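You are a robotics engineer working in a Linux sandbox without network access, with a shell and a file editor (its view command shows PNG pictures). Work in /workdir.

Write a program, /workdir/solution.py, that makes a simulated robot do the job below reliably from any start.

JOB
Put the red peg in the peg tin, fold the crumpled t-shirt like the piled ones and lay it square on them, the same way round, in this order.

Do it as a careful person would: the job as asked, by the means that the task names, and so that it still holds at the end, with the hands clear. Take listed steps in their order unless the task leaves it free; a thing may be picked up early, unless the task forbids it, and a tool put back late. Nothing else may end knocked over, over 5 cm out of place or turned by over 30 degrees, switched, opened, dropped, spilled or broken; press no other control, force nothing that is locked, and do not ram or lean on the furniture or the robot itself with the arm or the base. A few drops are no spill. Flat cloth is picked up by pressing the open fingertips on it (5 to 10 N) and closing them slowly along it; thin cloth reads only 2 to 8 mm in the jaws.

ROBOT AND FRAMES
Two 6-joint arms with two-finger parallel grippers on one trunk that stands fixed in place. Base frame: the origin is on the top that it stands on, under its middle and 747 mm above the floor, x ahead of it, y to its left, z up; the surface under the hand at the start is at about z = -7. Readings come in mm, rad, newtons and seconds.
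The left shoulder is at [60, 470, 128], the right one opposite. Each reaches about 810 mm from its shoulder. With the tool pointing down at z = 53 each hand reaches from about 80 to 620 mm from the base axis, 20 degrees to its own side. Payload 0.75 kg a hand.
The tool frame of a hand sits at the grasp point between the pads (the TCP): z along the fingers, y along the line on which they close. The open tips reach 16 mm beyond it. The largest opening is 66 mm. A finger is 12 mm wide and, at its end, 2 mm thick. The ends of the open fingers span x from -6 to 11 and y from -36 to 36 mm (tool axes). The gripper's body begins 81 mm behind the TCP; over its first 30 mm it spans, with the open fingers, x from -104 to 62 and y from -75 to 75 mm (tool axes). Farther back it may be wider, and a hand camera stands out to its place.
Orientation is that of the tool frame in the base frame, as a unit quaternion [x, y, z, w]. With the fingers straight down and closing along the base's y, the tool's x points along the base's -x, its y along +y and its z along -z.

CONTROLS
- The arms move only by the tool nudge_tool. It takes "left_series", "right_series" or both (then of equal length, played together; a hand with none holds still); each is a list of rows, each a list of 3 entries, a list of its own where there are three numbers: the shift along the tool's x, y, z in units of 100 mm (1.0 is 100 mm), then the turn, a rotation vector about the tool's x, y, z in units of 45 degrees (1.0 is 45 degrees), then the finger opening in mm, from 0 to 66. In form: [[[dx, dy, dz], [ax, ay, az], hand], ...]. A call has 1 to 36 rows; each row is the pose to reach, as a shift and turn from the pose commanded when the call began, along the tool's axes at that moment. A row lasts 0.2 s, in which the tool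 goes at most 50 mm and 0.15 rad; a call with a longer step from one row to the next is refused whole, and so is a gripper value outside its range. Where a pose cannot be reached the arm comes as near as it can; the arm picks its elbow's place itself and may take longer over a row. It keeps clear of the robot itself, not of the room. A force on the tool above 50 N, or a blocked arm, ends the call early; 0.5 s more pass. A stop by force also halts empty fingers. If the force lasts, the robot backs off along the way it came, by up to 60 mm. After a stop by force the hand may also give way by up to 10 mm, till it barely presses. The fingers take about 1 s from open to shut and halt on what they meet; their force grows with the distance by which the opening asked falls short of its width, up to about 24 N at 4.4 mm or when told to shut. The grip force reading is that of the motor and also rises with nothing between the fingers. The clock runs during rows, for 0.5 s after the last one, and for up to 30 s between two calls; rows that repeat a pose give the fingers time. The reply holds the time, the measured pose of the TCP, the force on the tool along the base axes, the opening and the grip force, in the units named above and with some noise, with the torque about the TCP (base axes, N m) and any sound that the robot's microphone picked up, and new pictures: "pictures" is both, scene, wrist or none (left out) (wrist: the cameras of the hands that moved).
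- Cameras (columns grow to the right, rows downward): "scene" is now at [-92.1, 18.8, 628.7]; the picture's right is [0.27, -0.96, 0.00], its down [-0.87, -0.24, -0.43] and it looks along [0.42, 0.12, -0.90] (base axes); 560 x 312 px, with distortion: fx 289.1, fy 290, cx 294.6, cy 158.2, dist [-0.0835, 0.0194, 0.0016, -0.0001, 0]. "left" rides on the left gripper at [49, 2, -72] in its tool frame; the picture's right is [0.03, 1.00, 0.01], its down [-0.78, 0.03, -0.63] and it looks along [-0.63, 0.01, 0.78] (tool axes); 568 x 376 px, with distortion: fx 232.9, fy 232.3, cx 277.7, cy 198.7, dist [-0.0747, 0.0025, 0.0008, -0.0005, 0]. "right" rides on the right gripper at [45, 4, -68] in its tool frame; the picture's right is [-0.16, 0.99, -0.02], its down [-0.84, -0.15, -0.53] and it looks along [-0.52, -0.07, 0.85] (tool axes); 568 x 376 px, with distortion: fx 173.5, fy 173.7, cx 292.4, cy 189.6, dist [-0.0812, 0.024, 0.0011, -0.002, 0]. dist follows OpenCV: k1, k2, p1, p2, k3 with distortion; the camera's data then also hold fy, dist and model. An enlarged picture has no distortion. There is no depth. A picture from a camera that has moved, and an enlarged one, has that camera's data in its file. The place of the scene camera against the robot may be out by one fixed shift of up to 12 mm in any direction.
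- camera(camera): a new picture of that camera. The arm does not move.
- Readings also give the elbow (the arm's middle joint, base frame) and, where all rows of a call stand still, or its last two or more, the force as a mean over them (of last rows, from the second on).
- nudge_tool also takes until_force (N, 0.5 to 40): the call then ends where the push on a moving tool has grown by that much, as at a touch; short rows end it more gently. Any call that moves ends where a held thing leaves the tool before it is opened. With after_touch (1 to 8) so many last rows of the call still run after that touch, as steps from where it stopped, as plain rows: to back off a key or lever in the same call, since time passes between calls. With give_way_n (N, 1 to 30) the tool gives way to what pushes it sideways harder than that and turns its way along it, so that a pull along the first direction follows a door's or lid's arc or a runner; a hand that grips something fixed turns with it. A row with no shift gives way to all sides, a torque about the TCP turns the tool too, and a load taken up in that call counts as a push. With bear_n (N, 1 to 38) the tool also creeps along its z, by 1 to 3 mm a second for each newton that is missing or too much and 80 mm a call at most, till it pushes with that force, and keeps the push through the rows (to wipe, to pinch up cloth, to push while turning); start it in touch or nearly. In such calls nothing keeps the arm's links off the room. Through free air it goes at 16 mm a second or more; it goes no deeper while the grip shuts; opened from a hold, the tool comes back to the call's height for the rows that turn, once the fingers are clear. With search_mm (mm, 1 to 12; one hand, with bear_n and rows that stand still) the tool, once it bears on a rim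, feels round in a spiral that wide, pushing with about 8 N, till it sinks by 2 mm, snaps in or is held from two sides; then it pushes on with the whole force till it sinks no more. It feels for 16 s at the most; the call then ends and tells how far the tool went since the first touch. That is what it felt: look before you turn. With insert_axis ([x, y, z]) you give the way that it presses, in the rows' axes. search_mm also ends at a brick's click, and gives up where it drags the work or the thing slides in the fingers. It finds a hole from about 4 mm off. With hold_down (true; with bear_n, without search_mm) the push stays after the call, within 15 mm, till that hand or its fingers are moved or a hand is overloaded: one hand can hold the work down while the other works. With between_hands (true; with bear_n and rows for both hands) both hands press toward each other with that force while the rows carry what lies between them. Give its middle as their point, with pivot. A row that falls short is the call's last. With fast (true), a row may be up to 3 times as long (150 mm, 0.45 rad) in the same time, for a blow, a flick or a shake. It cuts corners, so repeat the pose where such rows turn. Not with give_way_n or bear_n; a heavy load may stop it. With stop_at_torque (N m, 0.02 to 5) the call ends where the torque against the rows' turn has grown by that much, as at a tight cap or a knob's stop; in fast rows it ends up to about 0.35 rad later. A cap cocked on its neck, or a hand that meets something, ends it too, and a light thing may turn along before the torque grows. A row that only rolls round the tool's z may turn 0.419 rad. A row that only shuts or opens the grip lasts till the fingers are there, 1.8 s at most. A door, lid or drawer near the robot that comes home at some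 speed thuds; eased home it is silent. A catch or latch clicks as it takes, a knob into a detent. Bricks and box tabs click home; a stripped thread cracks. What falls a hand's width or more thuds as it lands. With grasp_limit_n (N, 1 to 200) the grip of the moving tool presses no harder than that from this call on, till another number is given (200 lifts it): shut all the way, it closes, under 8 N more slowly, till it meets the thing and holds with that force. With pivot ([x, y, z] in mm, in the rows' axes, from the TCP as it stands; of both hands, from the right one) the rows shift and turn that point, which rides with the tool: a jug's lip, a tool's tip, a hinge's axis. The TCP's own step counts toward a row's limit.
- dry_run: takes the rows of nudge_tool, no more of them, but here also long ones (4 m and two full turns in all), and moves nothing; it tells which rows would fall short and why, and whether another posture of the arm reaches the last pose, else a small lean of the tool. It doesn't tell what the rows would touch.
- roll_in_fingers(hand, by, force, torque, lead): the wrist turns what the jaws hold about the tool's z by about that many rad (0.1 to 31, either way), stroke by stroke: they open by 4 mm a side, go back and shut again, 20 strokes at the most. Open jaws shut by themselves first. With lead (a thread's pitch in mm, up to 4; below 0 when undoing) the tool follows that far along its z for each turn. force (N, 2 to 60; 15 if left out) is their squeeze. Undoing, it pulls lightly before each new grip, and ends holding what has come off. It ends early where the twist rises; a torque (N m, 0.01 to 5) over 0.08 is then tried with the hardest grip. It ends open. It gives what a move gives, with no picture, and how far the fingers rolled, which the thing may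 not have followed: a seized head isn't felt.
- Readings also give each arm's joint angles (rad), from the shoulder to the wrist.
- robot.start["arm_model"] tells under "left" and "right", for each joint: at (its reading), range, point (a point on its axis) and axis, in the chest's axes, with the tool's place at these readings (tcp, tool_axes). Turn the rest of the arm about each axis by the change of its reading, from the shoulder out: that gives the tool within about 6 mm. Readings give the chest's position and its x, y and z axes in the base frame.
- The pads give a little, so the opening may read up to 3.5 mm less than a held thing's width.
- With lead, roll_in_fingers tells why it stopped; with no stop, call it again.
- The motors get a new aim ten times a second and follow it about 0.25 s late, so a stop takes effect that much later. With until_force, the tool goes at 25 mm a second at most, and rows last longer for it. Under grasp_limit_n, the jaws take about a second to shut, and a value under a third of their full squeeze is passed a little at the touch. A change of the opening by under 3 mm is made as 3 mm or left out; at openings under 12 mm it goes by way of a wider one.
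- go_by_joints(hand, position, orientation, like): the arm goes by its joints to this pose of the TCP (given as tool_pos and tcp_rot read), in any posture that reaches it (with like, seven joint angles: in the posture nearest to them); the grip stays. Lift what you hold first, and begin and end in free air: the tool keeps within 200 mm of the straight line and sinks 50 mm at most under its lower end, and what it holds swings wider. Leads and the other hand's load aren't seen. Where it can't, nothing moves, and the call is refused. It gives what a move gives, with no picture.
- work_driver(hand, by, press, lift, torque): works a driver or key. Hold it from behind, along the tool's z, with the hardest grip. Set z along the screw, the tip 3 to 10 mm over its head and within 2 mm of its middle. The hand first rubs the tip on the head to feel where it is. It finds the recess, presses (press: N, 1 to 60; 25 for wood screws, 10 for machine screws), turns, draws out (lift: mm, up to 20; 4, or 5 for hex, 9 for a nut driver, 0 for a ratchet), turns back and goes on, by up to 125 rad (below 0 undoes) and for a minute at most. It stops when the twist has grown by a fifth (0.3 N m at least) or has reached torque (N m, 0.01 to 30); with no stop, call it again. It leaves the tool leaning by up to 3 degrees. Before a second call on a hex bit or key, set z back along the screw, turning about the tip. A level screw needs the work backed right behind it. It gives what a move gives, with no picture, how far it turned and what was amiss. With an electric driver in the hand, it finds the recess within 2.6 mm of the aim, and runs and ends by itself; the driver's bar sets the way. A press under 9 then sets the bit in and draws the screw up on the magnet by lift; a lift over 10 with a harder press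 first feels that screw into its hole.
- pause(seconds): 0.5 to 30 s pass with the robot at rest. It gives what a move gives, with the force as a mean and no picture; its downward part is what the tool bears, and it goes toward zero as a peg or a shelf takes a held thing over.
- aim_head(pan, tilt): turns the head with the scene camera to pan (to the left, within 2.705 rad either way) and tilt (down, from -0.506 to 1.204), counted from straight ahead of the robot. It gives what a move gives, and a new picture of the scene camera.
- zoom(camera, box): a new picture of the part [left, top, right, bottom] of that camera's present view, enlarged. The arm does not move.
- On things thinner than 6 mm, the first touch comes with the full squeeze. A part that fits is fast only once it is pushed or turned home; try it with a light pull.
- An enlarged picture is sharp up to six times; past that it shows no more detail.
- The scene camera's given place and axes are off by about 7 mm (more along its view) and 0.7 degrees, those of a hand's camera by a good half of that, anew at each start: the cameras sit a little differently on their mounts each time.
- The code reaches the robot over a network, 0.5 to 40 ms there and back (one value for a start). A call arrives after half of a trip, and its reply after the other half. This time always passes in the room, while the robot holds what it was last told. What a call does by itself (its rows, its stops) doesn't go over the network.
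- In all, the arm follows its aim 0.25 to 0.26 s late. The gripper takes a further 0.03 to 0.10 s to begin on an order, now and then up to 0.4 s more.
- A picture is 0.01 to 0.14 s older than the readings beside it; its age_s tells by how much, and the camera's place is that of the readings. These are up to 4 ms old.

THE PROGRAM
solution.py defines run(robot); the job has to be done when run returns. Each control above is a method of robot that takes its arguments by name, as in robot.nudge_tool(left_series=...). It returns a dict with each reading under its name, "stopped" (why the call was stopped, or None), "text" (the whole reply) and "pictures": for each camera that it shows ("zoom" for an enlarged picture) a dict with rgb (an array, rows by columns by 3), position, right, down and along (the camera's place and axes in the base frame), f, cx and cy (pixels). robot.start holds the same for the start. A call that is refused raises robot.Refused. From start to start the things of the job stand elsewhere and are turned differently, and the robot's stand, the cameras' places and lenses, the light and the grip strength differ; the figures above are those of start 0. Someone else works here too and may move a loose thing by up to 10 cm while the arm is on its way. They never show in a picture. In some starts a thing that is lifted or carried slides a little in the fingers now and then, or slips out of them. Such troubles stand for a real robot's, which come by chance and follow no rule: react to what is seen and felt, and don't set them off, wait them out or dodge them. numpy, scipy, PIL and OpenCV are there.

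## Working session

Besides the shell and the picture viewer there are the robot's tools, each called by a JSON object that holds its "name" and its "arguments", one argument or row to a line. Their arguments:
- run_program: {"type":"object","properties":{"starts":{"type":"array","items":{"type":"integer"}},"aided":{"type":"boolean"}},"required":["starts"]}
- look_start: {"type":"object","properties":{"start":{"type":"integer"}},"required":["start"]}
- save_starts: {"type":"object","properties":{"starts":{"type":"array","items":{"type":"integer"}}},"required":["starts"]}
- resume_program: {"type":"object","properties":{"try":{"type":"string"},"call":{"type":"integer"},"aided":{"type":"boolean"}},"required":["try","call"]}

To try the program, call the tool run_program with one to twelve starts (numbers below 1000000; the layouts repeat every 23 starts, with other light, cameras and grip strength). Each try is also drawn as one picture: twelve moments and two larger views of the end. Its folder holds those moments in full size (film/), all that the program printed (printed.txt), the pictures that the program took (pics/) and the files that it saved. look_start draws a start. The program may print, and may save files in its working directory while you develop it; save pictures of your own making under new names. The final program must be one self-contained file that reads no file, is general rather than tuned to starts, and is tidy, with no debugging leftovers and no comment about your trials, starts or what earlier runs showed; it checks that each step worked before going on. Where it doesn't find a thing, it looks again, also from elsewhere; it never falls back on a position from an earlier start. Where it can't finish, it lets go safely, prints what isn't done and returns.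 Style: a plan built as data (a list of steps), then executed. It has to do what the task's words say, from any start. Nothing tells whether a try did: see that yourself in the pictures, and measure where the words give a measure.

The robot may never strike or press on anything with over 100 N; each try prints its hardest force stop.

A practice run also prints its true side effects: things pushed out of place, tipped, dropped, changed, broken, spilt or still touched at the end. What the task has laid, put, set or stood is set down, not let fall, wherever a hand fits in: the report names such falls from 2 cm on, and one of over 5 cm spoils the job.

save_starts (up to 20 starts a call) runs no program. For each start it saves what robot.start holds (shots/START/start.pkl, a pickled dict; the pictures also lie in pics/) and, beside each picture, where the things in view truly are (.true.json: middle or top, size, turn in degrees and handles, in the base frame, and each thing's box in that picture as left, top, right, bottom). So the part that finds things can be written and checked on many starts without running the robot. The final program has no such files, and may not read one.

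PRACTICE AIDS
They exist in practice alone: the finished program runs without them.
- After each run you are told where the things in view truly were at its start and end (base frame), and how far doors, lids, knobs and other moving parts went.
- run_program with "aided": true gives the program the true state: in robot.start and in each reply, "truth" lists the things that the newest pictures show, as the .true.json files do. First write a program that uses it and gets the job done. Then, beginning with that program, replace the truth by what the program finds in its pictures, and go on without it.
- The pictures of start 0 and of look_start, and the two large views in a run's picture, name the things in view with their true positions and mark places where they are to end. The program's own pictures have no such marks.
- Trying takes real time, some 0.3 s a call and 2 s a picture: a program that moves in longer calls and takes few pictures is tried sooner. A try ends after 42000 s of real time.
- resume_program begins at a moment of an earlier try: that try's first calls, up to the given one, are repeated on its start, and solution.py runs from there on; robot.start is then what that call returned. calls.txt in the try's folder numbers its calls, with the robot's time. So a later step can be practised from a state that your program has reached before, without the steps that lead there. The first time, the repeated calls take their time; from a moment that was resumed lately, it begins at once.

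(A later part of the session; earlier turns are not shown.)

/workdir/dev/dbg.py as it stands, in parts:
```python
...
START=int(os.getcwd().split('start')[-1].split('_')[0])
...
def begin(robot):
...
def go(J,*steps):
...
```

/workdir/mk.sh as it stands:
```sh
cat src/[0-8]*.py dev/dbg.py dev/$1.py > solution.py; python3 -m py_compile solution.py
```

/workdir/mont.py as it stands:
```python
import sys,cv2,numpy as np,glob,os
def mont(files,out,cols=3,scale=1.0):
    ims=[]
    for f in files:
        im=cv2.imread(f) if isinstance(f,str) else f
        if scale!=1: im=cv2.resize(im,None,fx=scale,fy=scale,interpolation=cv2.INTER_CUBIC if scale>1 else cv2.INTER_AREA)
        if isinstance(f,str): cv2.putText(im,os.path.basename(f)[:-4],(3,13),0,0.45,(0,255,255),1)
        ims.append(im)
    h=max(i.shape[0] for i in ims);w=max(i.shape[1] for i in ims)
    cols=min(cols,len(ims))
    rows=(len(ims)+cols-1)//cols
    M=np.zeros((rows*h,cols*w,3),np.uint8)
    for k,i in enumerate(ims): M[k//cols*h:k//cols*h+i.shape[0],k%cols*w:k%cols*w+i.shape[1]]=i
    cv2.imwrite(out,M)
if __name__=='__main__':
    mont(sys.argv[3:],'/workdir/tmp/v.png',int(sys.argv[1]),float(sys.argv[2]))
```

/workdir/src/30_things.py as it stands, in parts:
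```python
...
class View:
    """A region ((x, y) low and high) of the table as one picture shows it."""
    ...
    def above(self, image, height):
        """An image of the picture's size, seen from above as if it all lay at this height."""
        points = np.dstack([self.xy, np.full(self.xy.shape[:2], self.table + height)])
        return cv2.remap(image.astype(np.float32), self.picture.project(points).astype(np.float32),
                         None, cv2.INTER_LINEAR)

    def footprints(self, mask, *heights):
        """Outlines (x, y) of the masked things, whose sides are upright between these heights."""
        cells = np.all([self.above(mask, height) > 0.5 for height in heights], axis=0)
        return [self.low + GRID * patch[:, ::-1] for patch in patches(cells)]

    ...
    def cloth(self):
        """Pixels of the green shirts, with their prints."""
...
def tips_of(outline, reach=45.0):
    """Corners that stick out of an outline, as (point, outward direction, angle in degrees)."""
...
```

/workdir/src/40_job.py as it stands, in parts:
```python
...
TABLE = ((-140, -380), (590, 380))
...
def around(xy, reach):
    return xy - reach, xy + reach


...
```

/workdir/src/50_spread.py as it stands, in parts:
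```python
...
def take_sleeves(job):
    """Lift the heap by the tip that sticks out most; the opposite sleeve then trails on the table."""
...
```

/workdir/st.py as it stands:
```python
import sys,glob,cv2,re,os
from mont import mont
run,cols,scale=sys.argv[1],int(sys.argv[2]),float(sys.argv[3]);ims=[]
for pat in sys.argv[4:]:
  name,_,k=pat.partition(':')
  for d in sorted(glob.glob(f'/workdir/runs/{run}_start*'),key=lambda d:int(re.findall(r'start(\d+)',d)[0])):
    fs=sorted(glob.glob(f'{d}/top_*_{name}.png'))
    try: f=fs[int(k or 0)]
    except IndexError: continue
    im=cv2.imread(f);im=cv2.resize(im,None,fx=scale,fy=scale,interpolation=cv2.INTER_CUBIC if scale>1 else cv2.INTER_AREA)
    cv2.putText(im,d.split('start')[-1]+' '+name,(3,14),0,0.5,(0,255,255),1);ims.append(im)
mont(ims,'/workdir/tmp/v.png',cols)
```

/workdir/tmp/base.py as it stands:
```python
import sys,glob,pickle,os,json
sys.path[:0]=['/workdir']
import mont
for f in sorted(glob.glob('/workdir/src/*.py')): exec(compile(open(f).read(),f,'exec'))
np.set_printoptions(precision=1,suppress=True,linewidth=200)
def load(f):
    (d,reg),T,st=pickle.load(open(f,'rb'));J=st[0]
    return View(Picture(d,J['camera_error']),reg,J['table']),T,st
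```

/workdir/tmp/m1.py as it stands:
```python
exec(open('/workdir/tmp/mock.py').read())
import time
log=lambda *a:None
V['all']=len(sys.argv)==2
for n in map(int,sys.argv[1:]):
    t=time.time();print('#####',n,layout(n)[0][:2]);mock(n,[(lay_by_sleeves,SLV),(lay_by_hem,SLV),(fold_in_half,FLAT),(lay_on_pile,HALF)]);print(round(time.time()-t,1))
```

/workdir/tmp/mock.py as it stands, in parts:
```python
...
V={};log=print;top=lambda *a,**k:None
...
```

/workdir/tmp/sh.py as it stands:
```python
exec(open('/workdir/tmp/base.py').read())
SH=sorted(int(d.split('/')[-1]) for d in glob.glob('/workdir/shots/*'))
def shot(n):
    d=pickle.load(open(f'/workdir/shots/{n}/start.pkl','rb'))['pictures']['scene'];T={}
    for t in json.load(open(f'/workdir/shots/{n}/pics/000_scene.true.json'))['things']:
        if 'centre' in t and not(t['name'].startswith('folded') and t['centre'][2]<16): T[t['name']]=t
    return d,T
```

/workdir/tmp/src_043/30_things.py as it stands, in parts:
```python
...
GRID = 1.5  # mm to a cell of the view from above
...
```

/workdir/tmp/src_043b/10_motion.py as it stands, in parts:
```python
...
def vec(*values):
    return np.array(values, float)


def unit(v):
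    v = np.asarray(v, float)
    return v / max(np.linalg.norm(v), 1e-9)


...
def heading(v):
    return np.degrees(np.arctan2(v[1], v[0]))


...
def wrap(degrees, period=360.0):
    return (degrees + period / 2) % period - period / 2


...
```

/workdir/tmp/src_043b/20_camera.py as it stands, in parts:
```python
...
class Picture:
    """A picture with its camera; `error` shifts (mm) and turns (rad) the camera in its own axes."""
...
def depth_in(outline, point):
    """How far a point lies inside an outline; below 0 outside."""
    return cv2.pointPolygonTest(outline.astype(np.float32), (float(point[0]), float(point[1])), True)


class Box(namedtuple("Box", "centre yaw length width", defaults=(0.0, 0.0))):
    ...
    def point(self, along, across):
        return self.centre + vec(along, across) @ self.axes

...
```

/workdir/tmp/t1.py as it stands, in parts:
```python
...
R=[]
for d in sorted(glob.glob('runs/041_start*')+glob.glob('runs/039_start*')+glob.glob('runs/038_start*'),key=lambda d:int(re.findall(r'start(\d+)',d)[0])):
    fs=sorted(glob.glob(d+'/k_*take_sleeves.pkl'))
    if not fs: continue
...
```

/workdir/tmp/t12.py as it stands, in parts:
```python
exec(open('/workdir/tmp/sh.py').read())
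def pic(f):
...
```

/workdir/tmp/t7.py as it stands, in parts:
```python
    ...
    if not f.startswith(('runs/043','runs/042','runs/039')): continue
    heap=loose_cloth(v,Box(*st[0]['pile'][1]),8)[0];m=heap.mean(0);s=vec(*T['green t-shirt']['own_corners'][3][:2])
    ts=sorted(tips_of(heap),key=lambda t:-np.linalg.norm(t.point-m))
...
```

```bash
cd /workdir; cat > dev/f3.py <<'E'
S=[309,310,246,367,301,340,362,233,308,379,336,389]
def run(robot):
    i=S.index(START);V.update(skew=(6,12,18)[i%3],side=(-42,-38,-34)[i%3],behind=(8,22)[i//3%2]+4*(i%3));log(V)
    J=begin(robot);go(J,*[s.do for s in PLAN],inspect)
E
sh mk.sh f3; cat tmp/mock.py; python3 tmp/m1.py 0 13 16 17 18 6 5 9 1 12 2>&1| grep -B1 '!\|TROU\|Error' | cut -c1-200 | head -30
```

```text
exec(open('/workdir/tmp/base.py').read())
import traceback
V={};log=print;top=lambda *a,**k:None
src=open('/workdir/dev/dbg.py').read();exec(src[src.index('def profile'):])
class Fake:
    class Refused(Exception): pass
    def __init__(s): s.start=pickle.load(open('/workdir/shots/0/start.pkl','rb'));s.r=dict(s.start,stopped=None,text='');s.J=None
    def pause(s,**k): return s.r
    def dry_run(s,**k): return dict(s.r,text='all rows can be reached')
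    def nudge_tool(s,**k):
        r=dict(s.r);A=s.J.arms;B={}
        for h in HANDS:
            if h+'_series' not in k: continue
            P,R=vec(*s.r[h+'_tool_pos']),Rotation.from_quat(s.r[h+'_tcp_rot']);Q=[];lp=P
            for d,a,o in k[h+'_series']:
                p=P+R.apply(vec(*d)*100);q=R*Rotation.from_rotvec(vec(*a)*np.pi/4);assert np.linalg.norm(p-lp)<50;lp=p
                t=p+TIP*q.apply(UP);Q.append(A.posture(h,t,q)+(trunk_gap(t,q),));B.setdefault(h,[]).append(t+q.apply(HAND_BALLS[:,:3]))
            Q=np.array(Q);r[h+'_tool_pos']=p;r[h+'_tcp_rot']=q.as_quat();r[h+'_opening']=max(o,8);r[h+'_contact_force']=[0,0,0]
            if V.get('all') or Q[:,4].min()<10 or Q[:,0].max()>0.992 or len(Q)>1 and abs(np.diff(Q[:,1:4],axis=0)).max()>0.35 or abs(Q[:,1]).max()>2.4 or Q[:,2].min()<0.3 or abs(Q[:,3]).max()>2.8:
                print('  !',[f'{f.name}:{f.lineno}' for f in traceback.extract_stack() if 'src/' in f.filename][:2],h,p.round(),'str %.3f roll %.2f bend %.2f spin %.2f'%(Q[:,0].max(),abs(Q[:,1]).max(),Q[:,2].min(),abs(Q[:,3]).max()),'trunk',round(Q[:,4].min()),'step %.2f'%(abs(np.diff(Q[:,1:4],axis=0)).max() if len(Q)>1 else 0))
        if len(B)==2:
            g=(np.linalg.norm(np.array(B['left'])[:,:,None]-np.array(B['right'])[:,None],axis=-1)-HAND_BALLS[:,3:]-HAND_BALLS[:,3]).min()
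            if g<20: print('  !! hands',round(g),[f'{f.name}:{f.lineno}' for f in traceback.extract_stack() if 'src/' in f.filename][:2])
        s.r=r;return r

FLAT=np.array([(-222,155),(25,155),(15,200),(107,235),(172,156),(222,53),(210,0)],float);FLAT=np.vstack([FLAT,FLAT[-2::-1]*(1,-1)])-(40,0)
HALF=np.array([(0,155),(25,155),(15,200),(107,235),(172,156),(222,155)],float);HALF=np.vstack([HALF,HALF[::-1]*(1,-1)])
SLV=np.array([(-40,235),(30,235),(40,155),(280,155)],float);SLV=np.vstack([SLV,SLV[::-1]*(1,-1)])
def dense(P): return np.vstack([np.linspace(a,b,int(np.linalg.norm(a-b)/1.5),endpoint=False) for a,b in zip(P,np.roll(P,-1,0))])
def layout(n):
    T={}
    for f in glob.glob(f'/workdir/shots/{n}/pics/*.true.json'):
        for t in json.load(open(f))['things']:
            if 'centre' in t and not(t['name'].startswith('folded') and t['centre'][2]<16): T[t['name']]=t
    b=lambda k:Box(vec(*T[k]['centre'][:2]),T[k]['yaw'],*T[k]['size'][:2]) if k in T else None
    p=b('folded green t-shirt') or Box(vec(0,-190),-90,0,0);bk=b('washing basket')
    return Box(p.centre,p.yaw+90,222,183),b('peg tin'),None if bk is None else bk.outline
def mock(n,steps):
    global see_shirt,find_pile,see_face
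    R=Fake();J=R.J=Job(R);J.pile,J.tin,J.basket=layout(n);J.view=lambda *a,**k:None;find_pile=lambda v:J.pile
    J.park()
    for step,P in steps:
        see_shirt=lambda *a,**k:[J.shirt.centre+dense(P)@J.shirt.axes]
        see_face=lambda *a:(see_shirt(),J.shirt.point(50 if P is FLAT else 95,0))
        try: step(J)
        except Trouble as e: print('TROUBLE',step.__name__,e);J.park()
        if V.get('all'): print('==',step.__name__,J.shirt)
           ^^^^^^^^^^
AttributeError: 'NoneType' object has no attribute 'cloth'
```

```bash
cd /workdir; sed -i 's/J.view=lambda \*a,\*\*k:None;/J.view=J.check_unmoved=lambda *a,**k:None;/' tmp/mock.py; python3 tmp/m1.py 0 13 16 17 18 6 5 9 1 12 2>&1| grep -B1 '!\|TROU\|Error' | cut -c1-200 | head -30
```

```text
(no output)
```

{"name": "run_program", "arguments": {
  "starts": [309,310,246,367,301,340,362,233,308,379,336,389],
  "aided": true
}}

```text
start 309: the program ran to its end; ended at 229 s after 135 calls; force stops 0; side effects: none; picture: runs/049_start309/film.png
truly, at the start (base frame, mm): red peg middle [281.0, -25.0, 6.0], turned 29.0 degrees; peg tin top [361.0, -244.0, 3.0], turned -70.0 degrees; green t-shirt middle [112.0, 202.0, 24.0], its own corners (two of the hem, then the upper outer ends) [[126.0, 190.0, 0.0], [116.0, 256.0, 0.0], [109.0, 297.0, 4.0], [147.0, 110.0, -1.0]], the middle of its top edge [154.0, 310.0, 0.0], 23% lying open; blue peg middle [371.0, -212.0, 10.0], turned -70.0 degrees; peg tin middle [361.0, -244.0, 16.0], turned -70.0 degrees; folded green t-shirt middle [51.0, -199.0, 30.0], turned -93.0 degrees; folded green t-shirt middle [61.0, -197.0, 9.0], turned -95.0 degrees
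truly, at the end (base frame, mm): red peg middle [363.0, -256.0, 10.0], turned -73.0 degrees; peg tin top [361.0, -244.0, 3.0], turned -70.0 degrees; green t-shirt middle [49.0, -187.0, 55.0], its own corners (two of the hem, then the upper outer ends) [[136.0, -166.0, 41.0], [133.0, -225.0, 42.0], [75.0, -196.0, 41.0], [36.0, -206.0, 48.0]], the middle of its top edge [156.0, -189.0, 54.0], 27% lying open; washing basket middle [460.0, 520.0, 33.0], turned -22.0 degrees; peg tin middle [361.0, -244.0, 16.0], turned -70.0 degrees; blue peg middle [371.0, -212.0, 10.0], turned -70.0 degrees; folded green t-shirt middle [51.0, -199.0, 30.0], turned -93.0 degrees; folded green t-shirt middle [61.0, -197.0, 9.0], turned -95.0 degrees

start 310: the program ran to its end; ended at 270 s after 151 calls; force stops 0; side effects: none; picture: runs/049_start310/film.png
truly, at the start (base frame, mm): red peg middle [401.0, 53.0, 4.0], turned -153.0 degrees; peg tin top [301.0, -204.0, 1.0], turned -103.0 degrees; green t-shirt middle [113.0, 150.0, 22.0], its own corners (two of the hem, then the upper outer ends) [[131.0, 145.0, -2.0], [90.0, 198.0, -2.0], [64.0, 231.0, 2.0], [188.0, 85.0, -3.0]], the middle of its top edge [97.0, 264.0, -2.0], 24% lying open; blue peg middle [325.0, -184.0, 8.0], turned -103.0 degrees; peg tin middle [301.0, -204.0, 14.0], turned -103.0 degrees; folded green t-shirt middle [54.0, -195.0, 28.0], turned -96.0 degrees; washing basket middle [470.0, 549.0, 30.0], turned 23.0 degrees; folded green t-shirt middle [64.0, -195.0, 7.0], turned -98.0 degrees
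truly, at the end (base frame, mm): red peg middle [291.0, -224.0, 8.0], turned -98.0 degrees; peg tin top [296.0, -203.0, 1.0], turned -103.0 degrees; green t-shirt middle [35.0, -177.0, 54.0], its own corners (two of the hem, then the upper outer ends) [[136.0, -189.0, 46.0], [116.0, -193.0, 40.0], [9.0, -169.0, 39.0], [51.0, -167.0, 60.0]], the middle of its top edge [133.0, -207.0, 56.0], 26% lying open; washing basket middle [470.0, 549.0, 30.0], turned 23.0 degrees; peg tin middle [296.0, -203.0, 14.0], turned -103.0 degrees; blue peg middle [321.0, -184.0, 8.0], turned -102.0 degrees; folded green t-shirt middle [54.0, -195.0, 28.0], turned -96.0 degrees; folded green t-shirt middle [64.0, -195.0, 7.0], turned -98.0 degrees

start 246: the program ran to its end; ended at 116 s after 81 calls; force stops 0; side effects: none; picture: runs/049_start246/film.png
truly, at the start (base frame, mm): red peg middle [382.0, 118.0, 7.0], turned -147.0 degrees; peg tin top [323.0, -153.0, 3.0], turned -83.0 degrees; green t-shirt middle [172.0, 190.0, 24.0], its own corners (two of the hem, then the upper outer ends) [[190.0, 184.0, 0.0], [153.0, 240.0, 0.0], [129.0, 275.0, 4.0], [242.0, 120.0, 0.0]], the middle of its top edge [165.0, 305.0, 0.0], 24% lying open; blue peg middle [338.0, -128.0, 11.0], turned -83.0 degrees; peg tin middle [323.0, -153.0, 16.0], turned -83.0 degrees; folded green t-shirt middle [29.0, -180.0, 30.0], turned -97.0 degrees; folded green t-shirt middle [39.0, -180.0, 9.0], turned -100.0 degrees
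truly, at the end (base frame, mm): red peg middle [317.0, -172.0, 11.0], turned -83.0 degrees; peg tin top [321.0, -153.0, 3.0], turned -87.0 degrees; green t-shirt middle [216.0, 108.0, 14.0], its own corners (two of the hem, then the upper outer ends) [[212.0, 128.0, 52.0], [309.0, 110.0, 2.0], [219.0, -134.0, 18.0], [290.0, 292.0, 12.0]], the middle of its top edge [306.0, 58.0, 7.0], 39% lying open; washing basket middle [478.0, 528.0, 34.0], turned 3.0 degrees; peg tin middle [321.0, -153.0, 16.0], turned -87.0 degrees; blue peg middle [338.0, -128.0, 11.0], turned -87.0 degrees; folded green t-shirt middle [29.0, -180.0, 30.0], turned -97.0 degrees; folded green t-shirt middle [39.0, -180.0, 9.0], turned -100.0 degrees
TROUBLE lay_by_hem the hem does not lie open

start 367: the program ran to its end; ended at 111 s after 79 calls; force stops 0; side effects: none; picture: runs/049_start367/film.png
truly, at the start (base frame, mm): red peg middle [296.0, 19.0, 6.0], turned 117.0 degrees; peg tin top [325.0, -211.0, 1.0], turned -71.0 degrees; green t-shirt middle [224.0, 184.0, 23.0], its own corners (two of the hem, then the upper outer ends) [[242.0, 179.0, -1.0], [203.0, 233.0, -1.0], [177.0, 267.0, 3.0], [296.0, 118.0, -2.0]], the middle of its top edge [212.0, 299.0, -1.0], 24% lying open; blue peg middle [334.0, -181.0, 10.0], turned -71.0 degrees; peg tin middle [325.0, -211.0, 14.0], turned -71.0 degrees; folded green t-shirt middle [67.0, -216.0, 29.0], turned -84.0 degrees; folded green t-shirt middle [79.0, -209.0, 7.0], turned -86.0 degrees
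truly, at the end (base frame, mm): red peg middle [321.0, -233.0, 10.0], turned 110.0 degrees; peg tin top [321.0, -213.0, 1.0], turned -71.0 degrees; green t-shirt middle [214.0, 36.0, 10.0], its own corners (two of the hem, then the upper outer ends) [[349.0, 46.0, 4.0], [258.0, -113.0, 10.0], [221.0, -144.0, 1.0], [171.0, 276.0, -2.0]], the middle of its top edge [230.0, 53.0, -1.0], 37% lying open; washing basket middle [423.0, 569.0, 31.0], turned 5.0 degrees; peg tin middle [321.0, -213.0, 14.0], turned -71.0 degrees; blue peg middle [330.0, -184.0, 10.0], turned -71.0 degrees; folded green t-shirt middle [67.0, -216.0, 29.0], turned -84.0 degrees; folded green t-shirt middle [79.0, -209.0, 7.0], turned -86.0 degrees
TROUBLE lay_by_hem the hem does not lie open

start 301: the program ran to its end; ended at 257 s after 150 calls; force stops 0; side effects: none; picture: runs/049_start301/film.png
truly, at the start (base frame, mm): red peg middle [186.0, 58.0, 6.0], turned -177.0 degrees; peg tin top [360.0, -199.0, 2.0], turned -96.0 degrees; green t-shirt middle [171.0, 227.0, 24.0], its own corners (two of the hem, then the upper outer ends) [[190.0, 226.0, -1.0], [140.0, 270.0, -1.0], [108.0, 298.0, 3.0], [256.0, 177.0, -1.0]], the middle of its top edge [136.0, 336.0, -1.0], 24% lying open; blue peg middle [380.0, -175.0, 10.0], turned -96.0 degrees; peg tin middle [360.0, -199.0, 14.0], turned -96.0 degrees; folded green t-shirt middle [103.0, -227.0, 29.0], turned -89.0 degrees; folded green t-shirt middle [113.0, -227.0, 8.0], turned -92.0 degrees; washing basket middle [375.0, 636.0, 34.0], turned 4.0 degrees
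truly, at the end (base frame, mm): red peg middle [363.0, -208.0, 10.0], turned -97.0 degrees; peg tin top [365.0, -198.0, 2.0], turned -96.0 degrees; green t-shirt middle [88.0, -215.0, 56.0], its own corners (two of the hem, then the upper outer ends) [[190.0, -186.0, 46.0], [160.0, -180.0, 41.0], [114.0, -254.0, 40.0], [81.0, -238.0, 68.0]], the middle of its top edge [201.0, -222.0, 47.0], 25% lying open; washing basket middle [375.0, 636.0, 34.0], turned 4.0 degrees; peg tin middle [365.0, -198.0, 14.0], turned -96.0 degrees; folded green t-shirt middle [103.0, -227.0, 29.0], turned -89.0 degrees; blue peg middle [389.0, -172.0, 10.0], turned -97.0 degrees; folded green t-shirt middle [113.0, -227.0, 8.0], turned -92.0 degrees

start 340: the program ran to its end; ended at 264 s after 143 calls; force stops 0; side effects: none; picture: runs/049_start340/film.png
truly, at the start (base frame, mm): red peg middle [118.0, 27.0, -1.0], turned 6.0 degrees; peg tin top [384.0, -84.0, -5.0], turned -76.0 degrees; green t-shirt middle [117.0, 213.0, 16.0], its own corners (two of the hem, then the upper outer ends) [[133.0, 203.0, -8.0], [111.0, 266.0, -8.0], [97.0, 306.0, -4.0], [167.0, 128.0, -9.0]], the middle of its top edge [140.0, 326.0, -8.0], 24% lying open; blue peg middle [396.0, -55.0, 3.0], turned -76.0 degrees; peg tin middle [384.0, -84.0, 9.0], turned -76.0 degrees; washing basket middle [455.0, 585.0, 26.0], turned -23.0 degrees; folded green t-shirt middle [61.0, -244.0, 22.0], turned -88.0 degrees; folded green t-shirt middle [71.0, -240.0, 1.0], turned -91.0 degrees
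truly, at the end (base frame, mm): red peg middle [387.0, -99.0, 3.0], turned 101.0 degrees; peg tin top [384.0, -83.0, -5.0], turned -77.0 degrees; green t-shirt middle [47.0, -240.0, 48.0], its own corners (two of the hem, then the upper outer ends) [[153.0, -195.0, 34.0], [133.0, -245.0, 34.0], [94.0, -267.0, 33.0], [-7.0, -249.0, 49.0]], the middle of its top edge [139.0, -227.0, 52.0], 24% lying open; washing basket middle [455.0, 585.0, 26.0], turned -23.0 degrees; folded green t-shirt middle [61.0, -244.0, 22.0], turned -88.0 degrees; folded green t-shirt middle [71.0, -240.0, 1.0], turned -91.0 degrees; peg tin middle [384.0, -83.0, 9.0], turned -77.0 degrees; blue peg middle [399.0, -52.0, 3.0], turned -76.0 degrees

start 362: the program ran to its end; ended at 234 s after 136 calls; force stops 0; side effects: none; picture: runs/049_start362/film.png
truly, at the start (base frame, mm): red peg middle [302.0, 114.0, 5.0], turned -155.0 degrees; peg tin top [338.0, -138.0, 1.0], turned -73.0 degrees; green t-shirt middle [176.0, 220.0, 23.0], its own corners (two of the hem, then the upper outer ends) [[191.0, 209.0, -2.0], [174.0, 273.0, -1.0], [162.0, 314.0, 3.0], [220.0, 132.0, -2.0]], the middle of its top edge [206.0, 331.0, -1.0], 24% lying open; blue peg middle [348.0, -107.0, 10.0], turned -73.0 degrees; peg tin middle [338.0, -138.0, 16.0], turned -73.0 degrees; washing basket middle [491.0, 604.0, 33.0], turned -3.0 degrees; folded green t-shirt middle [56.0, -254.0, 28.0], turned -91.0 degrees; folded green t-shirt middle [66.0, -251.0, 7.0], turned -93.0 degrees
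truly, at the end (base frame, mm): red peg middle [343.0, -150.0, 10.0], turned -74.0 degrees; peg tin top [338.0, -138.0, 1.0], turned -73.0 degrees; green t-shirt middle [36.0, -256.0, 54.0], its own corners (two of the hem, then the upper outer ends) [[136.0, -227.0, 40.0], [99.0, -232.0, 40.0], [78.0, -288.0, 40.0], [38.0, -283.0, 57.0]], the middle of its top edge [151.0, -260.0, 42.0], 27% lying open; washing basket middle [491.0, 604.0, 33.0], turned -3.0 degrees; folded green t-shirt middle [56.0, -254.0, 28.0], turned -91.0 degrees; folded green t-shirt middle [66.0, -251.0, 7.0], turned -93.0 degrees; peg tin middle [338.0, -138.0, 16.0], turned -73.0 degrees; blue peg middle [348.0, -107.0, 10.0], turned -73.0 degrees

start 233: the program ran to its end; ended at 227 s after 137 calls; force stops 0; side effects: none; picture: runs/049_start233/film.png
truly, at the start (base frame, mm): red peg middle [388.0, 44.0, 0.0], turned -123.0 degrees; peg tin top [232.0, -255.0, -4.0], turned -103.0 degrees; green t-shirt middle [171.0, 202.0, 18.0], its own corners (two of the hem, then the upper outer ends) [[189.0, 197.0, -7.0], [150.0, 251.0, -7.0], [125.0, 285.0, -3.0], [244.0, 135.0, -7.0]], the middle of its top edge [160.0, 316.0, -6.0], 24% lying open; blue peg middle [255.0, -235.0, 5.0], turned -103.0 degrees; peg tin middle [232.0, -255.0, 11.0], turned -103.0 degrees; folded green t-shirt middle [20.0, -204.0, 23.0], turned -93.0 degrees; folded green t-shirt middle [31.0, -200.0, 2.0], turned -96.0 degrees; washing basket middle [457.0, 578.0, 25.0], turned -13.0 degrees
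truly, at the end (base frame, mm): red peg middle [229.0, -270.0, 5.0], turned -98.0 degrees; peg tin top [239.0, -249.0, -4.0], turned -103.0 degrees; green t-shirt middle [14.0, -188.0, 53.0], its own corners (two of the hem, then the upper outer ends) [[102.0, -193.0, 38.0], [85.0, -200.0, 35.0], [27.0, -210.0, 35.0], [24.0, -187.0, 62.0]], the middle of its top edge [115.0, -200.0, 45.0], 26% lying open; peg tin middle [239.0, -249.0, 11.0], turned -103.0 degrees; blue peg middle [261.0, -235.0, 5.0], turned -102.0 degrees; washing basket middle [457.0, 578.0, 25.0], turned -13.0 degrees; folded green t-shirt middle [20.0, -204.0, 23.0], turned -93.0 degrees; folded green t-shirt middle [31.0, -200.0, 2.0], turned -96.0 degrees

start 308: the program ran to its end; ended at 237 s after 135 calls; force stops 0; side effects: none; picture: runs/049_start308/film.png
truly, at the start (base frame, mm): red peg middle [252.0, 42.0, 6.0], turned -20.0 degrees; peg tin top [318.0, -135.0, 3.0], turned -61.0 degrees; green t-shirt middle [198.0, 171.0, 24.0], its own corners (two of the hem, then the upper outer ends) [[216.0, 168.0, 0.0], [170.0, 217.0, 0.0], [141.0, 247.0, 4.0], [279.0, 114.0, -1.0]], the middle of its top edge [171.0, 283.0, 0.0], 24% lying open; blue peg middle [322.0, -102.0, 10.0], turned -61.0 degrees; peg tin middle [318.0, -135.0, 16.0], turned -61.0 degrees; folded green t-shirt middle [57.0, -188.0, 30.0], turned -90.0 degrees; folded green t-shirt middle [67.0, -184.0, 9.0], turned -92.0 degrees; washing basket middle [497.0, 622.0, 32.0], turned 2.0 degrees
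truly, at the end (base frame, mm): red peg middle [322.0, -159.0, 10.0], turned 123.0 degrees; peg tin top [317.0, -138.0, 3.0], turned -58.0 degrees; green t-shirt middle [42.0, -178.0, 57.0], its own corners (two of the hem, then the upper outer ends) [[114.0, -163.0, 49.0], [98.0, -163.0, 41.0], [46.0, -202.0, 41.0], [44.0, -190.0, 66.0]], the middle of its top edge [154.0, -176.0, 44.0], 27% lying open; washing basket middle [497.0, 622.0, 32.0], turned 2.0 degrees; peg tin middle [317.0, -138.0, 16.0], turned -58.0 degrees; folded green t-shirt middle [57.0, -188.0, 30.0], turned -90.0 degrees; blue peg middle [323.0, -102.0, 10.0], turned -56.0 degrees; folded green t-shirt middle [67.0, -184.0, 9.0], turned -92.0 degrees

start 379: the program ran to its end; ended at 113 s after 81 calls; force stops 0; side effects: none; picture: runs/049_start379/film.png
truly, at the start (base frame, mm): red peg middle [401.0, 53.0, 4.0], turned -153.0 degrees; peg tin top [301.0, -204.0, 1.0], turned -103.0 degrees; green t-shirt middle [113.0, 150.0, 22.0], its own corners (two of the hem, then the upper outer ends) [[131.0, 145.0, -2.0], [90.0, 198.0, -2.0], [64.0, 231.0, 2.0], [188.0, 85.0, -3.0]], the middle of its top edge [97.0, 264.0, -2.0], 24% lying open; blue peg middle [325.0, -184.0, 8.0], turned -103.0 degrees; peg tin middle [301.0, -204.0, 14.0], turned -103.0 degrees; folded green t-shirt middle [54.0, -195.0, 28.0], turned -96.0 degrees; folded green t-shirt middle [64.0, -195.0, 7.0], turned -98.0 degrees; washing basket middle [470.0, 549.0, 30.0], turned 23.0 degrees
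truly, at the end (base frame, mm): red peg middle [296.0, -220.0, 8.0], turned -98.0 degrees; peg tin top [302.0, -201.0, 1.0], turned -103.0 degrees; green t-shirt middle [212.0, 80.0, 13.0], its own corners (two of the hem, then the upper outer ends) [[371.0, 118.0, -2.0], [220.0, -82.0, 2.0], [250.0, -117.0, 26.0], [169.0, 327.0, -1.0]], the middle of its top edge [142.0, 83.0, -2.0], 42% lying open; washing basket middle [470.0, 549.0, 30.0], turned 23.0 degrees; peg tin middle [302.0, -201.0, 14.0], turned -103.0 degrees; blue peg middle [327.0, -182.0, 8.0], turned -103.0 degrees; folded green t-shirt middle [54.0, -195.0, 28.0], turned -96.0 degrees; folded green t-shirt middle [64.0, -195.0, 7.0], turned -98.0 degrees
TROUBLE lay_by_hem the hem does not lie open

start 336: the program ran to its end; ended at 276 s after 149 calls; force stops 0; side effects: none; picture: runs/049_start336/film.png
truly, at the start (base frame, mm): red peg middle [355.0, -21.0, 3.0], turned -76.0 degrees; peg tin top [333.0, -197.0, 0.0], turned -96.0 degrees; green t-shirt middle [205.0, 146.0, 21.0], its own corners (two of the hem, then the upper outer ends) [[220.0, 135.0, -3.0], [204.0, 199.0, -3.0], [193.0, 240.0, 1.0], [248.0, 57.0, -4.0]], the middle of its top edge [237.0, 256.0, -3.0], 24% lying open; blue peg middle [353.0, -174.0, 8.0], turned -96.0 degrees; peg tin middle [333.0, -197.0, 14.0], turned -96.0 degrees; folded green t-shirt middle [94.0, -218.0, 27.0], turned -92.0 degrees; folded green t-shirt middle [104.0, -218.0, 5.0], turned -95.0 degrees; washing basket middle [448.0, 605.0, 33.0], turned 10.0 degrees
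truly, at the end (base frame, mm): red peg middle [322.0, -211.0, 8.0], turned -109.0 degrees; peg tin top [330.0, -202.0, 0.0], turned -104.0 degrees; green t-shirt middle [77.0, -213.0, 54.0], its own corners (two of the hem, then the upper outer ends) [[147.0, -189.0, 57.0], [147.0, -215.0, 39.0], [114.0, -233.0, 38.0], [77.0, -230.0, 56.0]], the middle of its top edge [186.0, -221.0, 48.0], 27% lying open; washing basket middle [448.0, 605.0, 33.0], turned 10.0 degrees; peg tin middle [330.0, -202.0, 14.0], turned -104.0 degrees; blue peg middle [360.0, -181.0, 8.0], turned -106.0 degrees; folded green t-shirt middle [94.0, -218.0, 27.0], turned -92.0 degrees; folded green t-shirt middle [104.0, -218.0, 5.0], turned -95.0 degrees

start 389: the program ran to its end; ended at 213 s after 135 calls; force stops 0; side effects: none; picture: runs/049_start389/film.png
truly, at the start (base frame, mm): red peg middle [114.0, -77.0, 2.0], turned -22.0 degrees; peg tin top [322.0, -197.0, -2.0], turned -95.0 degrees; green t-shirt middle [169.0, 140.0, 20.0], its own corners (two of the hem, then the upper outer ends) [[188.0, 140.0, -4.0], [136.0, 182.0, -4.0], [103.0, 209.0, 0.0], [256.0, 93.0, -5.0]], the middle of its top edge [129.0, 248.0, -4.0], 24% lying open; blue peg middle [342.0, -172.0, 6.0], turned -95.0 degrees; peg tin middle [322.0, -197.0, 12.0], turned -95.0 degrees; washing basket middle [365.0, 543.0, 30.0], turned 35.0 degrees; folded green t-shirt middle [12.0, -225.0, 26.0], turned -82.0 degrees; folded green t-shirt middle [24.0, -217.0, 5.0], turned -85.0 degrees
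truly, at the end (base frame, mm): red peg middle [317.0, -217.0, 6.0], turned 83.0 degrees; peg tin top [323.0, -196.0, -2.0], turned -95.0 degrees; green t-shirt middle [-7.0, -215.0, 53.0], its own corners (two of the hem, then the upper outer ends) [[94.0, -187.0, 37.0], [55.0, -202.0, 38.0], [-17.0, -248.0, 37.0], [20.0, -244.0, 65.0]], the middle of its top edge [101.0, -221.0, 47.0], 24% lying open; washing basket middle [365.0, 543.0, 30.0], turned 35.0 degrees; peg tin middle [323.0, -196.0, 12.0], turned -95.0 degrees; blue peg middle [343.0, -170.0, 6.0], turned -95.0 degrees; folded green t-shirt middle [13.0, -225.0, 26.0], turned -82.0 degrees; folded green t-shirt middle [24.0, -216.0, 5.0], turned -84.0 degrees
```

```bash
cd /workdir; cp -r src tmp/src_049; for s in 246 367 379 309 389; do echo == $s; grep -E 'bite|tips|^hem|^peg' runs/049_start$s/log.txt | sed 's/np.float64//g; s/array//g' | cut -c1-260 | head -7; done; python3 st.py 049 6 0.8 take_sleeves:1
```

```text
== 246
peg Box(centre=([384.5, 110.5]), yaw=35, length=70.0, width=20.0) 0.2558884918689728
peg Box(centre=([387.5, 112. ]), yaw=35, length=70.0, width=20.0) 0.27997612953186035
   bite 2 {'left': 5.1}
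tips [Tip(point=([434.2, 127.2]), outward=([-1. , -0.1]), angle=(61.99735980608702))] [458.  130.2]
   bite 2 {'right': 4.4}
hem {'left': ([320.6, 306.7]), 'right': ([ 249.4, -137.2])} 449.52175776532755
== 367
peg Box(centre=([296.,  19.]), yaw=115, length=70.0, width=20.0) 0.29369232058525085
peg Box(centre=([296. ,  17.5]), yaw=115, length=70.0, width=20.0) 0.3052239418029785
   bite 2 {'left': 3.6}
tips [Tip(point=([326.,  82.]), outward=([-1. , -0.1]), angle=(80.02722946219785))] [349.9  84. ]
   bite 2 {'right': 4.6}
hem {'left': ([181.9, 296.4]), 'right': ([323.2, -81.3])} 403.2966077218568
== 379
peg Box(centre=([402.5,  49. ]), yaw=30, length=70.0, width=20.0) 0.24079616367816925
peg Box(centre=([399.5,  47.5]), yaw=30, length=70.0, width=20.0) 0.26937830448150635
   bite 2 {'left': 3.0}
tips [Tip(point=([315.5,  72.6]), outward=([-1. , -0.1]), angle=(102.13310212373881)), Tip(point=([367.1, 150.1]), outward=([-0.3,  1. ]), angle=(109.48276085849773))] [339.3  75.6]
   bite 2 {'right': 6.8}
hem {'left': ([203.3, 332.7]), 'right': ([ 293.7, -124.3])} 465.8781056634127
== 309
peg Box(centre=([284., -23.]), yaw=30, length=70.0, width=20.0) 0.2529810667037964
peg Box(centre=([284. , -24.5]), yaw=30, length=70.0, width=20.0) 0.2833094894886017
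   bite 2 {'left': 4.2}
tips [Tip(point=([327.8, 134.8]), outward=([-1. , -0.1]), angle=(68.46823101459736)), Tip(point=([356.6,  42.4]), outward=([-0.9, -0.5]), angle=(102.21565658798568))] [351.7 137.3]
   bite 2 {'right': 3.9}
hem {'left': ([443.5, 291.4]), 'right': ([515.1,  -8.7])} 308.51166714275143
   bite 2 {'left': 3.2, 'right': 4.3}
== 389
peg Box(centre=([116., -77.]), yaw=155, length=70.0, width=20.0) 0.2809520363807678
peg Box(centre=([114.5, -77. ]), yaw=155, length=70.0, width=20.0) 0.2706441283226013
   bite 2 {'left': 3.2}
tips [Tip(point=([311. , 107.6]), outward=([-1.,  0.]), angle=(90.7910728187502)), Tip(point=([355.3,  28. ]), outward=([-0.8, -0.6]), angle=(112.61081774791148))] [335.  107.5]
   bite 2 {'right': 6.1}
hem {'left': ([474. , 252.5]), 'right': ([520.5, -50.5])} 306.5473046692794
   bite 2 {'left': 3.2, 'right': 3.2}
```

View /workdir/tmp/v.png

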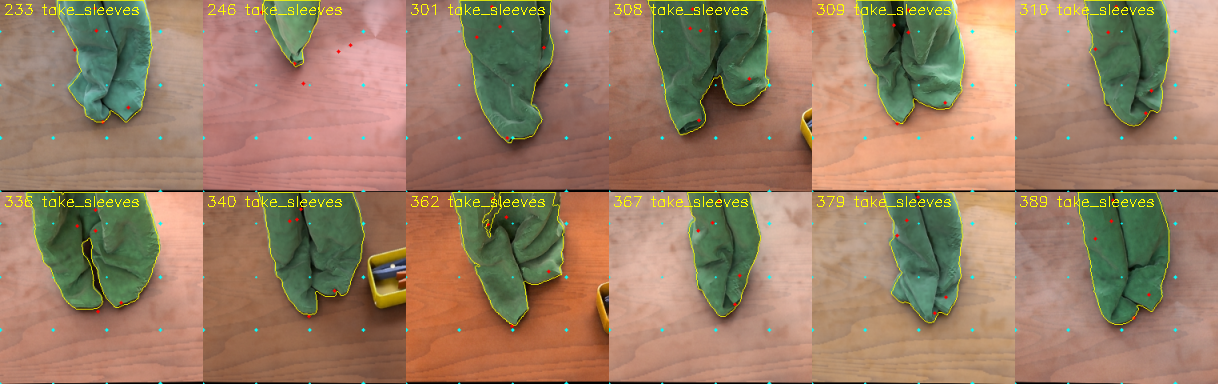

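```bash
cd /workdir; python3 - <<'E'
import cv2,glob,mont
ims=[]
for s in (246,367,379):
    ims+=[cv2.resize(cv2.imread(f),(330,310),interpolation=cv2.INTER_AREA) for f in (sorted(glob.glob(f'runs/049_start{s}/top_*'))[i] for i in (0,2))]
mont.mont(ims,'tmp/v.png',4)
E
grep -A14 '== survey' runs/049_start246/log.txt | tail -16 | cut -c1-200; grep 'shirt take' runs/049_start{367,379,310,389}/log.txt | cut -c1-200
```

```text
--
== survey: resume at call 60 t=70.3 real=59
   shirt take_sleeves [[190, 184, 0], [153, 240, 0], [129, 275, 4], [242, 120, 0], [165, 305, 0]] 0.24 72.0
#62 t=73.2 pinch>hover l[196 104  20] o40.1 F[-1 -1  4] 
#63 t=74.0 pinch>hover l[194 105   7] o40.1 F[ 1 -2  6] 
#65 t=76.4 pinch>bear l[194 104   5] o40.1 F[ 2 -1 10] 
#66 t=85.1 take_sleeves>pinch l[194 104   4] o6.3 F[ 2 -2  9] 
#67 t=86.8 take_sleeves>pinch l[190 113  18] o5.1 F[ 0 -1 -6] 
   bite 2 {'left': 5.1}
#68 t=91.5 carry>guide l[501 112 333] o4.9 F[ 2 -2  6] 
   shirt take_sleeves [[462, 46, 242], [403, 112, 57], [440, 129, 0], [475, 24, 219], [536, 190, 97]] 0.14 353.0
tips [Tip(point=array([434.2, 127.2]), outward=array([-1. , -0.1]), angle=np.float64(61.99735980608702))] [458.  130.2]
#70 t=95.3 pinch>hover r[462 133  30] o39.5 F[2 3 4] 
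#71 t=96.2 pinch>hover r[460 131   6] o39.5 F[-3 -7  4] 
#72 t=98.6 pinch>bear r[462 134   5] o39.3 F[-5 -8  8] 
#73 t=102.2 take_sleeves>pinch r[458 138   4] o4.4 F[0 1 8] 
runs/049_start367/log.txt:   shirt take_sleeves [[242, 179, -1], [203, 233, -1], [177, 267, 3], [296, 118, -2], [212, 299, -1]] 0.24 70.0
runs/049_start367/log.txt:   shirt take_sleeves [[541, 94, 33], [403, 55, -1], [348, 64, -2], [501, 106, 309], [487, 133, 98]] 0.13 346.0
runs/049_start379/log.txt:   shirt take_sleeves [[131, 145, -2], [90, 198, -2], [64, 231, 2], [188, 85, -3], [97, 264, -2]] 0.24 70.0
runs/049_start379/log.txt:   shirt take_sleeves [[550, 101, 37], [362, 49, -2], [332, 70, -2], [506, 123, 308], [477, 141, 101]] 0.15 344.0
runs/049_start310/log.txt:   shirt take_sleeves [[131, 145, -2], [90, 198, -2], [64, 231, 2], [188, 85, -3], [97, 264, -2]] 0.24 70.0
runs/049_start310/log.txt:   shirt take_sleeves [[547, 110, 36], [389, 45, -2], [347, 55, -2], [499, 125, 310], [467, 149, 98]] 0.15 346.0
runs/049_start389/log.txt:   shirt take_sleeves [[188, 140, -4], [136, 182, -4], [103, 209, 0], [256, 93, -5], [129, 248, -4]] 0.24 68.0
runs/049_start389/log.txt:   shirt take_sleeves [[543, 116, 34], [366, 49, -4], [323, 78, -4], [505, 119, 316], [472, 150, 103]] 0.17 345.0
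```

View /workdir/tmp/v.png

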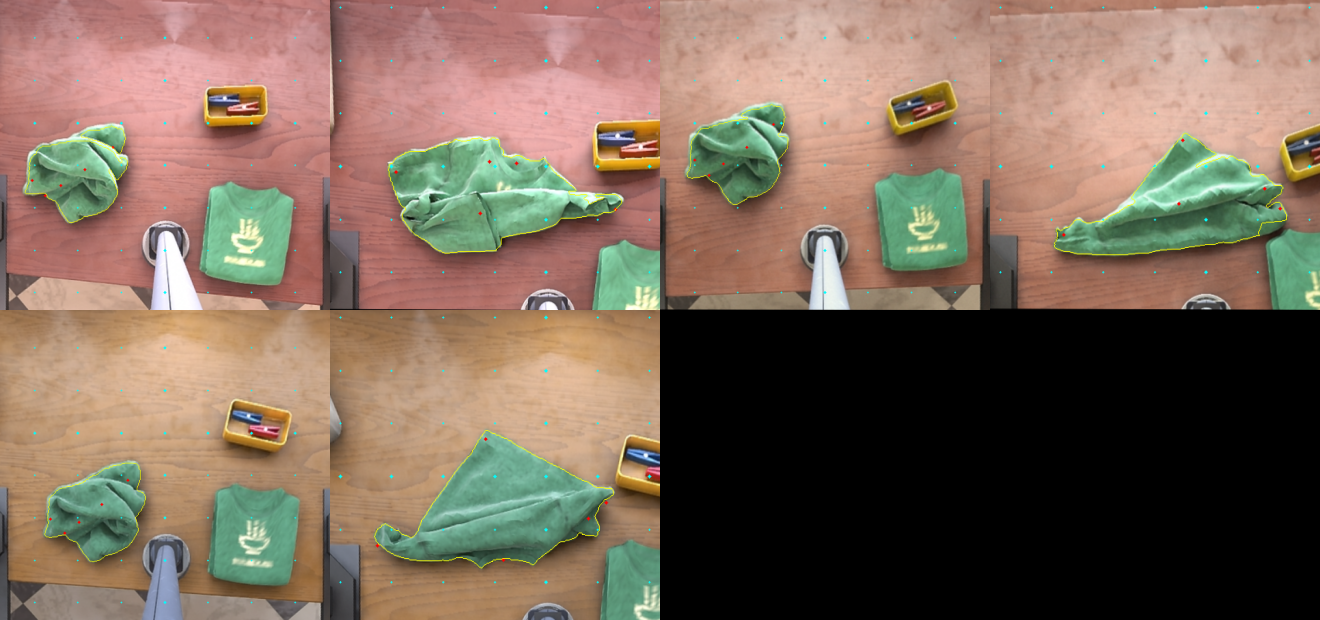

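```bash
cd /workdir; cat > tmp/t13.py <<'E'
exec(open('/workdir/tmp/base.py').read())
ims=[]
for d in sorted(glob.glob('runs/04[0-9]_start*'))+sorted(glob.glob('runs/039_start*')):
    fs=sorted(glob.glob(d+'/k_*take_sleeves.pkl'))
    if len(fs)<2: continue
    v,T,st=load(fs[1]);s=T['green t-shirt'];c=np.array(s['own_corners']);o=v.footprints(v.cloth(),8)[0]
    tips=[t for t in tips_of(o,35) if t.point[0]<470]
    im=v.above(v.picture.rgb[:,:,::-1],8).astype('uint8');px=lambda q:np.round((np.asarray(q)[...,:2]-v.low)/GRID).astype('int32')[...,::-1]
    for t in tips: cv2.circle(im,px(t.point).tolist(),4,(0,255,255),1)
    cv2.circle(im,px(c[2]).tolist(),3,(0,0,255),-1);cv2.circle(im,px(c[1]).tolist(),3,(255,0,0),-1)
    im=im[::-1,::-1][50:200,55:215].copy();cv2.putText(im,d[6:].replace('_start',' '),(2,145),0,.45,(255,255,255),1);ims.append(im)
mont.mont(ims,'tmp/v.png',10,0.85)
E
python3 tmp/t13.py
```

```text
(no output)
```

View /workdir/tmp/v.png

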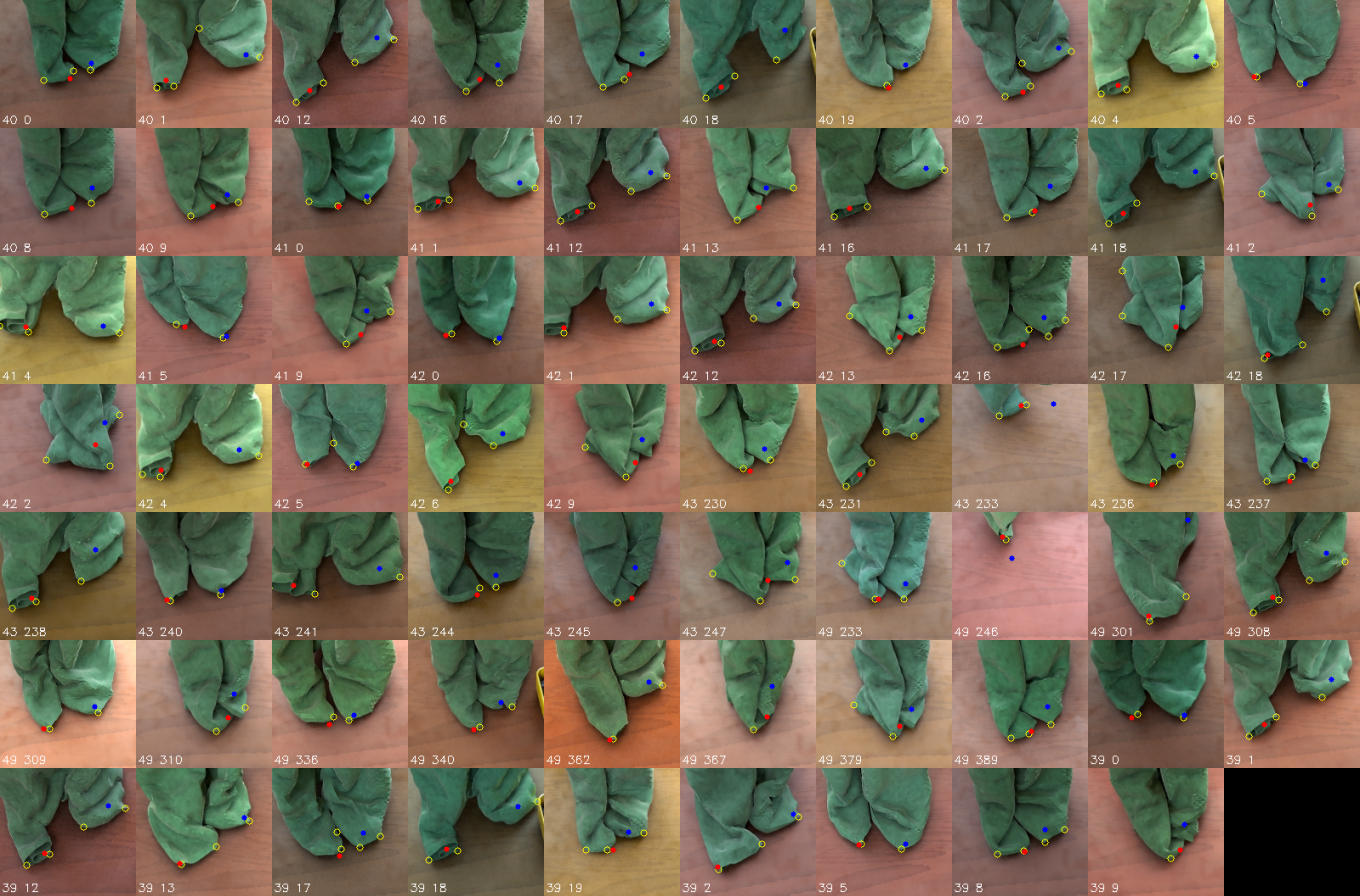

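```bash
cd /workdir; cat > tmp/t14.py <<'E'
exec(open('/workdir/tmp/sh.py').read())
D=[]
for d in sorted(glob.glob('runs/04[39]_start*')):
    fs=sorted(glob.glob(d+'/k_*take_sleeves.pkl'))
    if fs: v,T,st=load(fs[0]);D.append((d[6:].replace('_start',' '),v,T['green t-shirt']))
for n in SH:
    d,T=shot(n);D.append((str(n),View(Picture(d),TABLE,-5),T['green t-shirt']))
R=[];ims=[]
for n,v,s in D:
    c=np.array(s['own_corners'])[:,:2];mid=vec(*s['centre'][:2]);o=[o for o in v.footprints(v.cloth(),8) if depth_in(o,mid)>0][0]
    m=cv2.moments(o.astype('float32'));cen=vec(m['m10'],m['m01'])/m['m00'];h0=heading(c[3]-mid)
    tips=tips_of(o);R.append((n,[(wrap(heading(t.point-cen)-h0),np.linalg.norm(t.point-o.mean(0)),np.linalg.norm(t.point-cen),t.angle,t.outward@unit((350,0)-cen),wrap(heading(t.outward)-h0)) for t in tips]))
    t=max(R[-1][1],key=lambda t:t[1]+20*t[4])
    if abs(t[0])>15 or n in('49 367',):
        print(n,np.round(R[-1][1]).astype(int).tolist())
        w=View(v.picture,around(cen,170),v.table);im=w.above(w.picture.rgb[:,:,::-1],8).astype('uint8');px=lambda q:np.round((np.asarray(q)[...,:2]-w.low)/GRID).astype('int32')[...,::-1]
        cv2.polylines(im,[px(o)],True,(0,255,255))
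        for t in tips: cv2.circle(im,px(t.point).tolist(),4,(255,0,255),1)
        ims.append(im[::-1,::-1])
for lo,hi in((-12,12),(-50,-12),(-130,-50),(12,130),(130,181),(-181,-130)):
    A=np.array([t for n,r in R for t in r if lo<t[0]<=hi]);print(lo,hi,len(A),*([] if not len(A) else [np.percentile(A,p,axis=0) for p in (0,50,100)]))
print(len(D));mont.mont(ims,'tmp/v.png',4,1.4)
E
python3 tmp/t14.py
```

```text
43 236 [[9, 43, 68, 9, 0, 84], [39, 64, 82, 11, -1, 121], [-54, 76, 89, 61, 0, -136], [-19, 79, 103, 70, 0, -117], [157, 157, 133, 73, -1, 174], [1, 118, 144, 99, 1, -1], [-149, 140, 117, 107, -1, -154], [109, 124, 113, 127, 0, 92]]
49 246 [[-31, 73, 80, 33, 0, 80], [-28, 116, 123, 70, 1, 0], [153, 129, 123, 79, -1, 172], [-144, 109, 107, 104, -1, -153], [-65, 95, 101, 129, 1, -47]]
49 367 [[157, 136, 134, 74, -1, 175], [3, 138, 142, 99, 1, 2], [-146, 127, 122, 103, -1, -148], [-37, 108, 109, 106, 1, -36], [33, 78, 83, 112, 1, -70]]
-12 12 165 [-10.   42.7  67.7   8.9  -0.7 -13.3] [  1.5 139.8 140.4  99.2   1.   -1.5] [ 11.8 145.8 146.5 108.    1.  128.6]
-50 -12 168 [ -40.9   43.4   64.8   12.4   -0.9 -117. ] [-37.1 109.4 109.  119.1   0.7 -44.7] [-15.4 116.4 123.  129.2   1.  148.6]
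-130 -50 4 [ -86.5   76.3   89.    58.1   -0.6 -135.7] [-59.3  86.4  95.   95.   -0.2 -99.2] [-52.2 104.1 103.3 129.4   0.7 -46.9]
12 130 30 [ 33.1  59.3  65.4  11.3  -0.8 -70.1] [109.5 112.6 113.4 127.7  -0.2  94. ] [115.8 123.9 121.8 130.    0.6 126.1]
130 181 163 [ 152.3  125.6  122.5   73.2   -1.  -179.9] [156.5 133.  133.   84.6  -1.  174.9] [159.1 156.9 140.7  99.6  -0.7 180. ]
-181 -130 163 [-150.7  109.2  107.2  100.7   -1.  -161.3] [-147.1  120.7  118.9  106.7   -0.9 -153.4] [-143.7  139.5  125.7  112.3   -0.5 -142.3]
163
```

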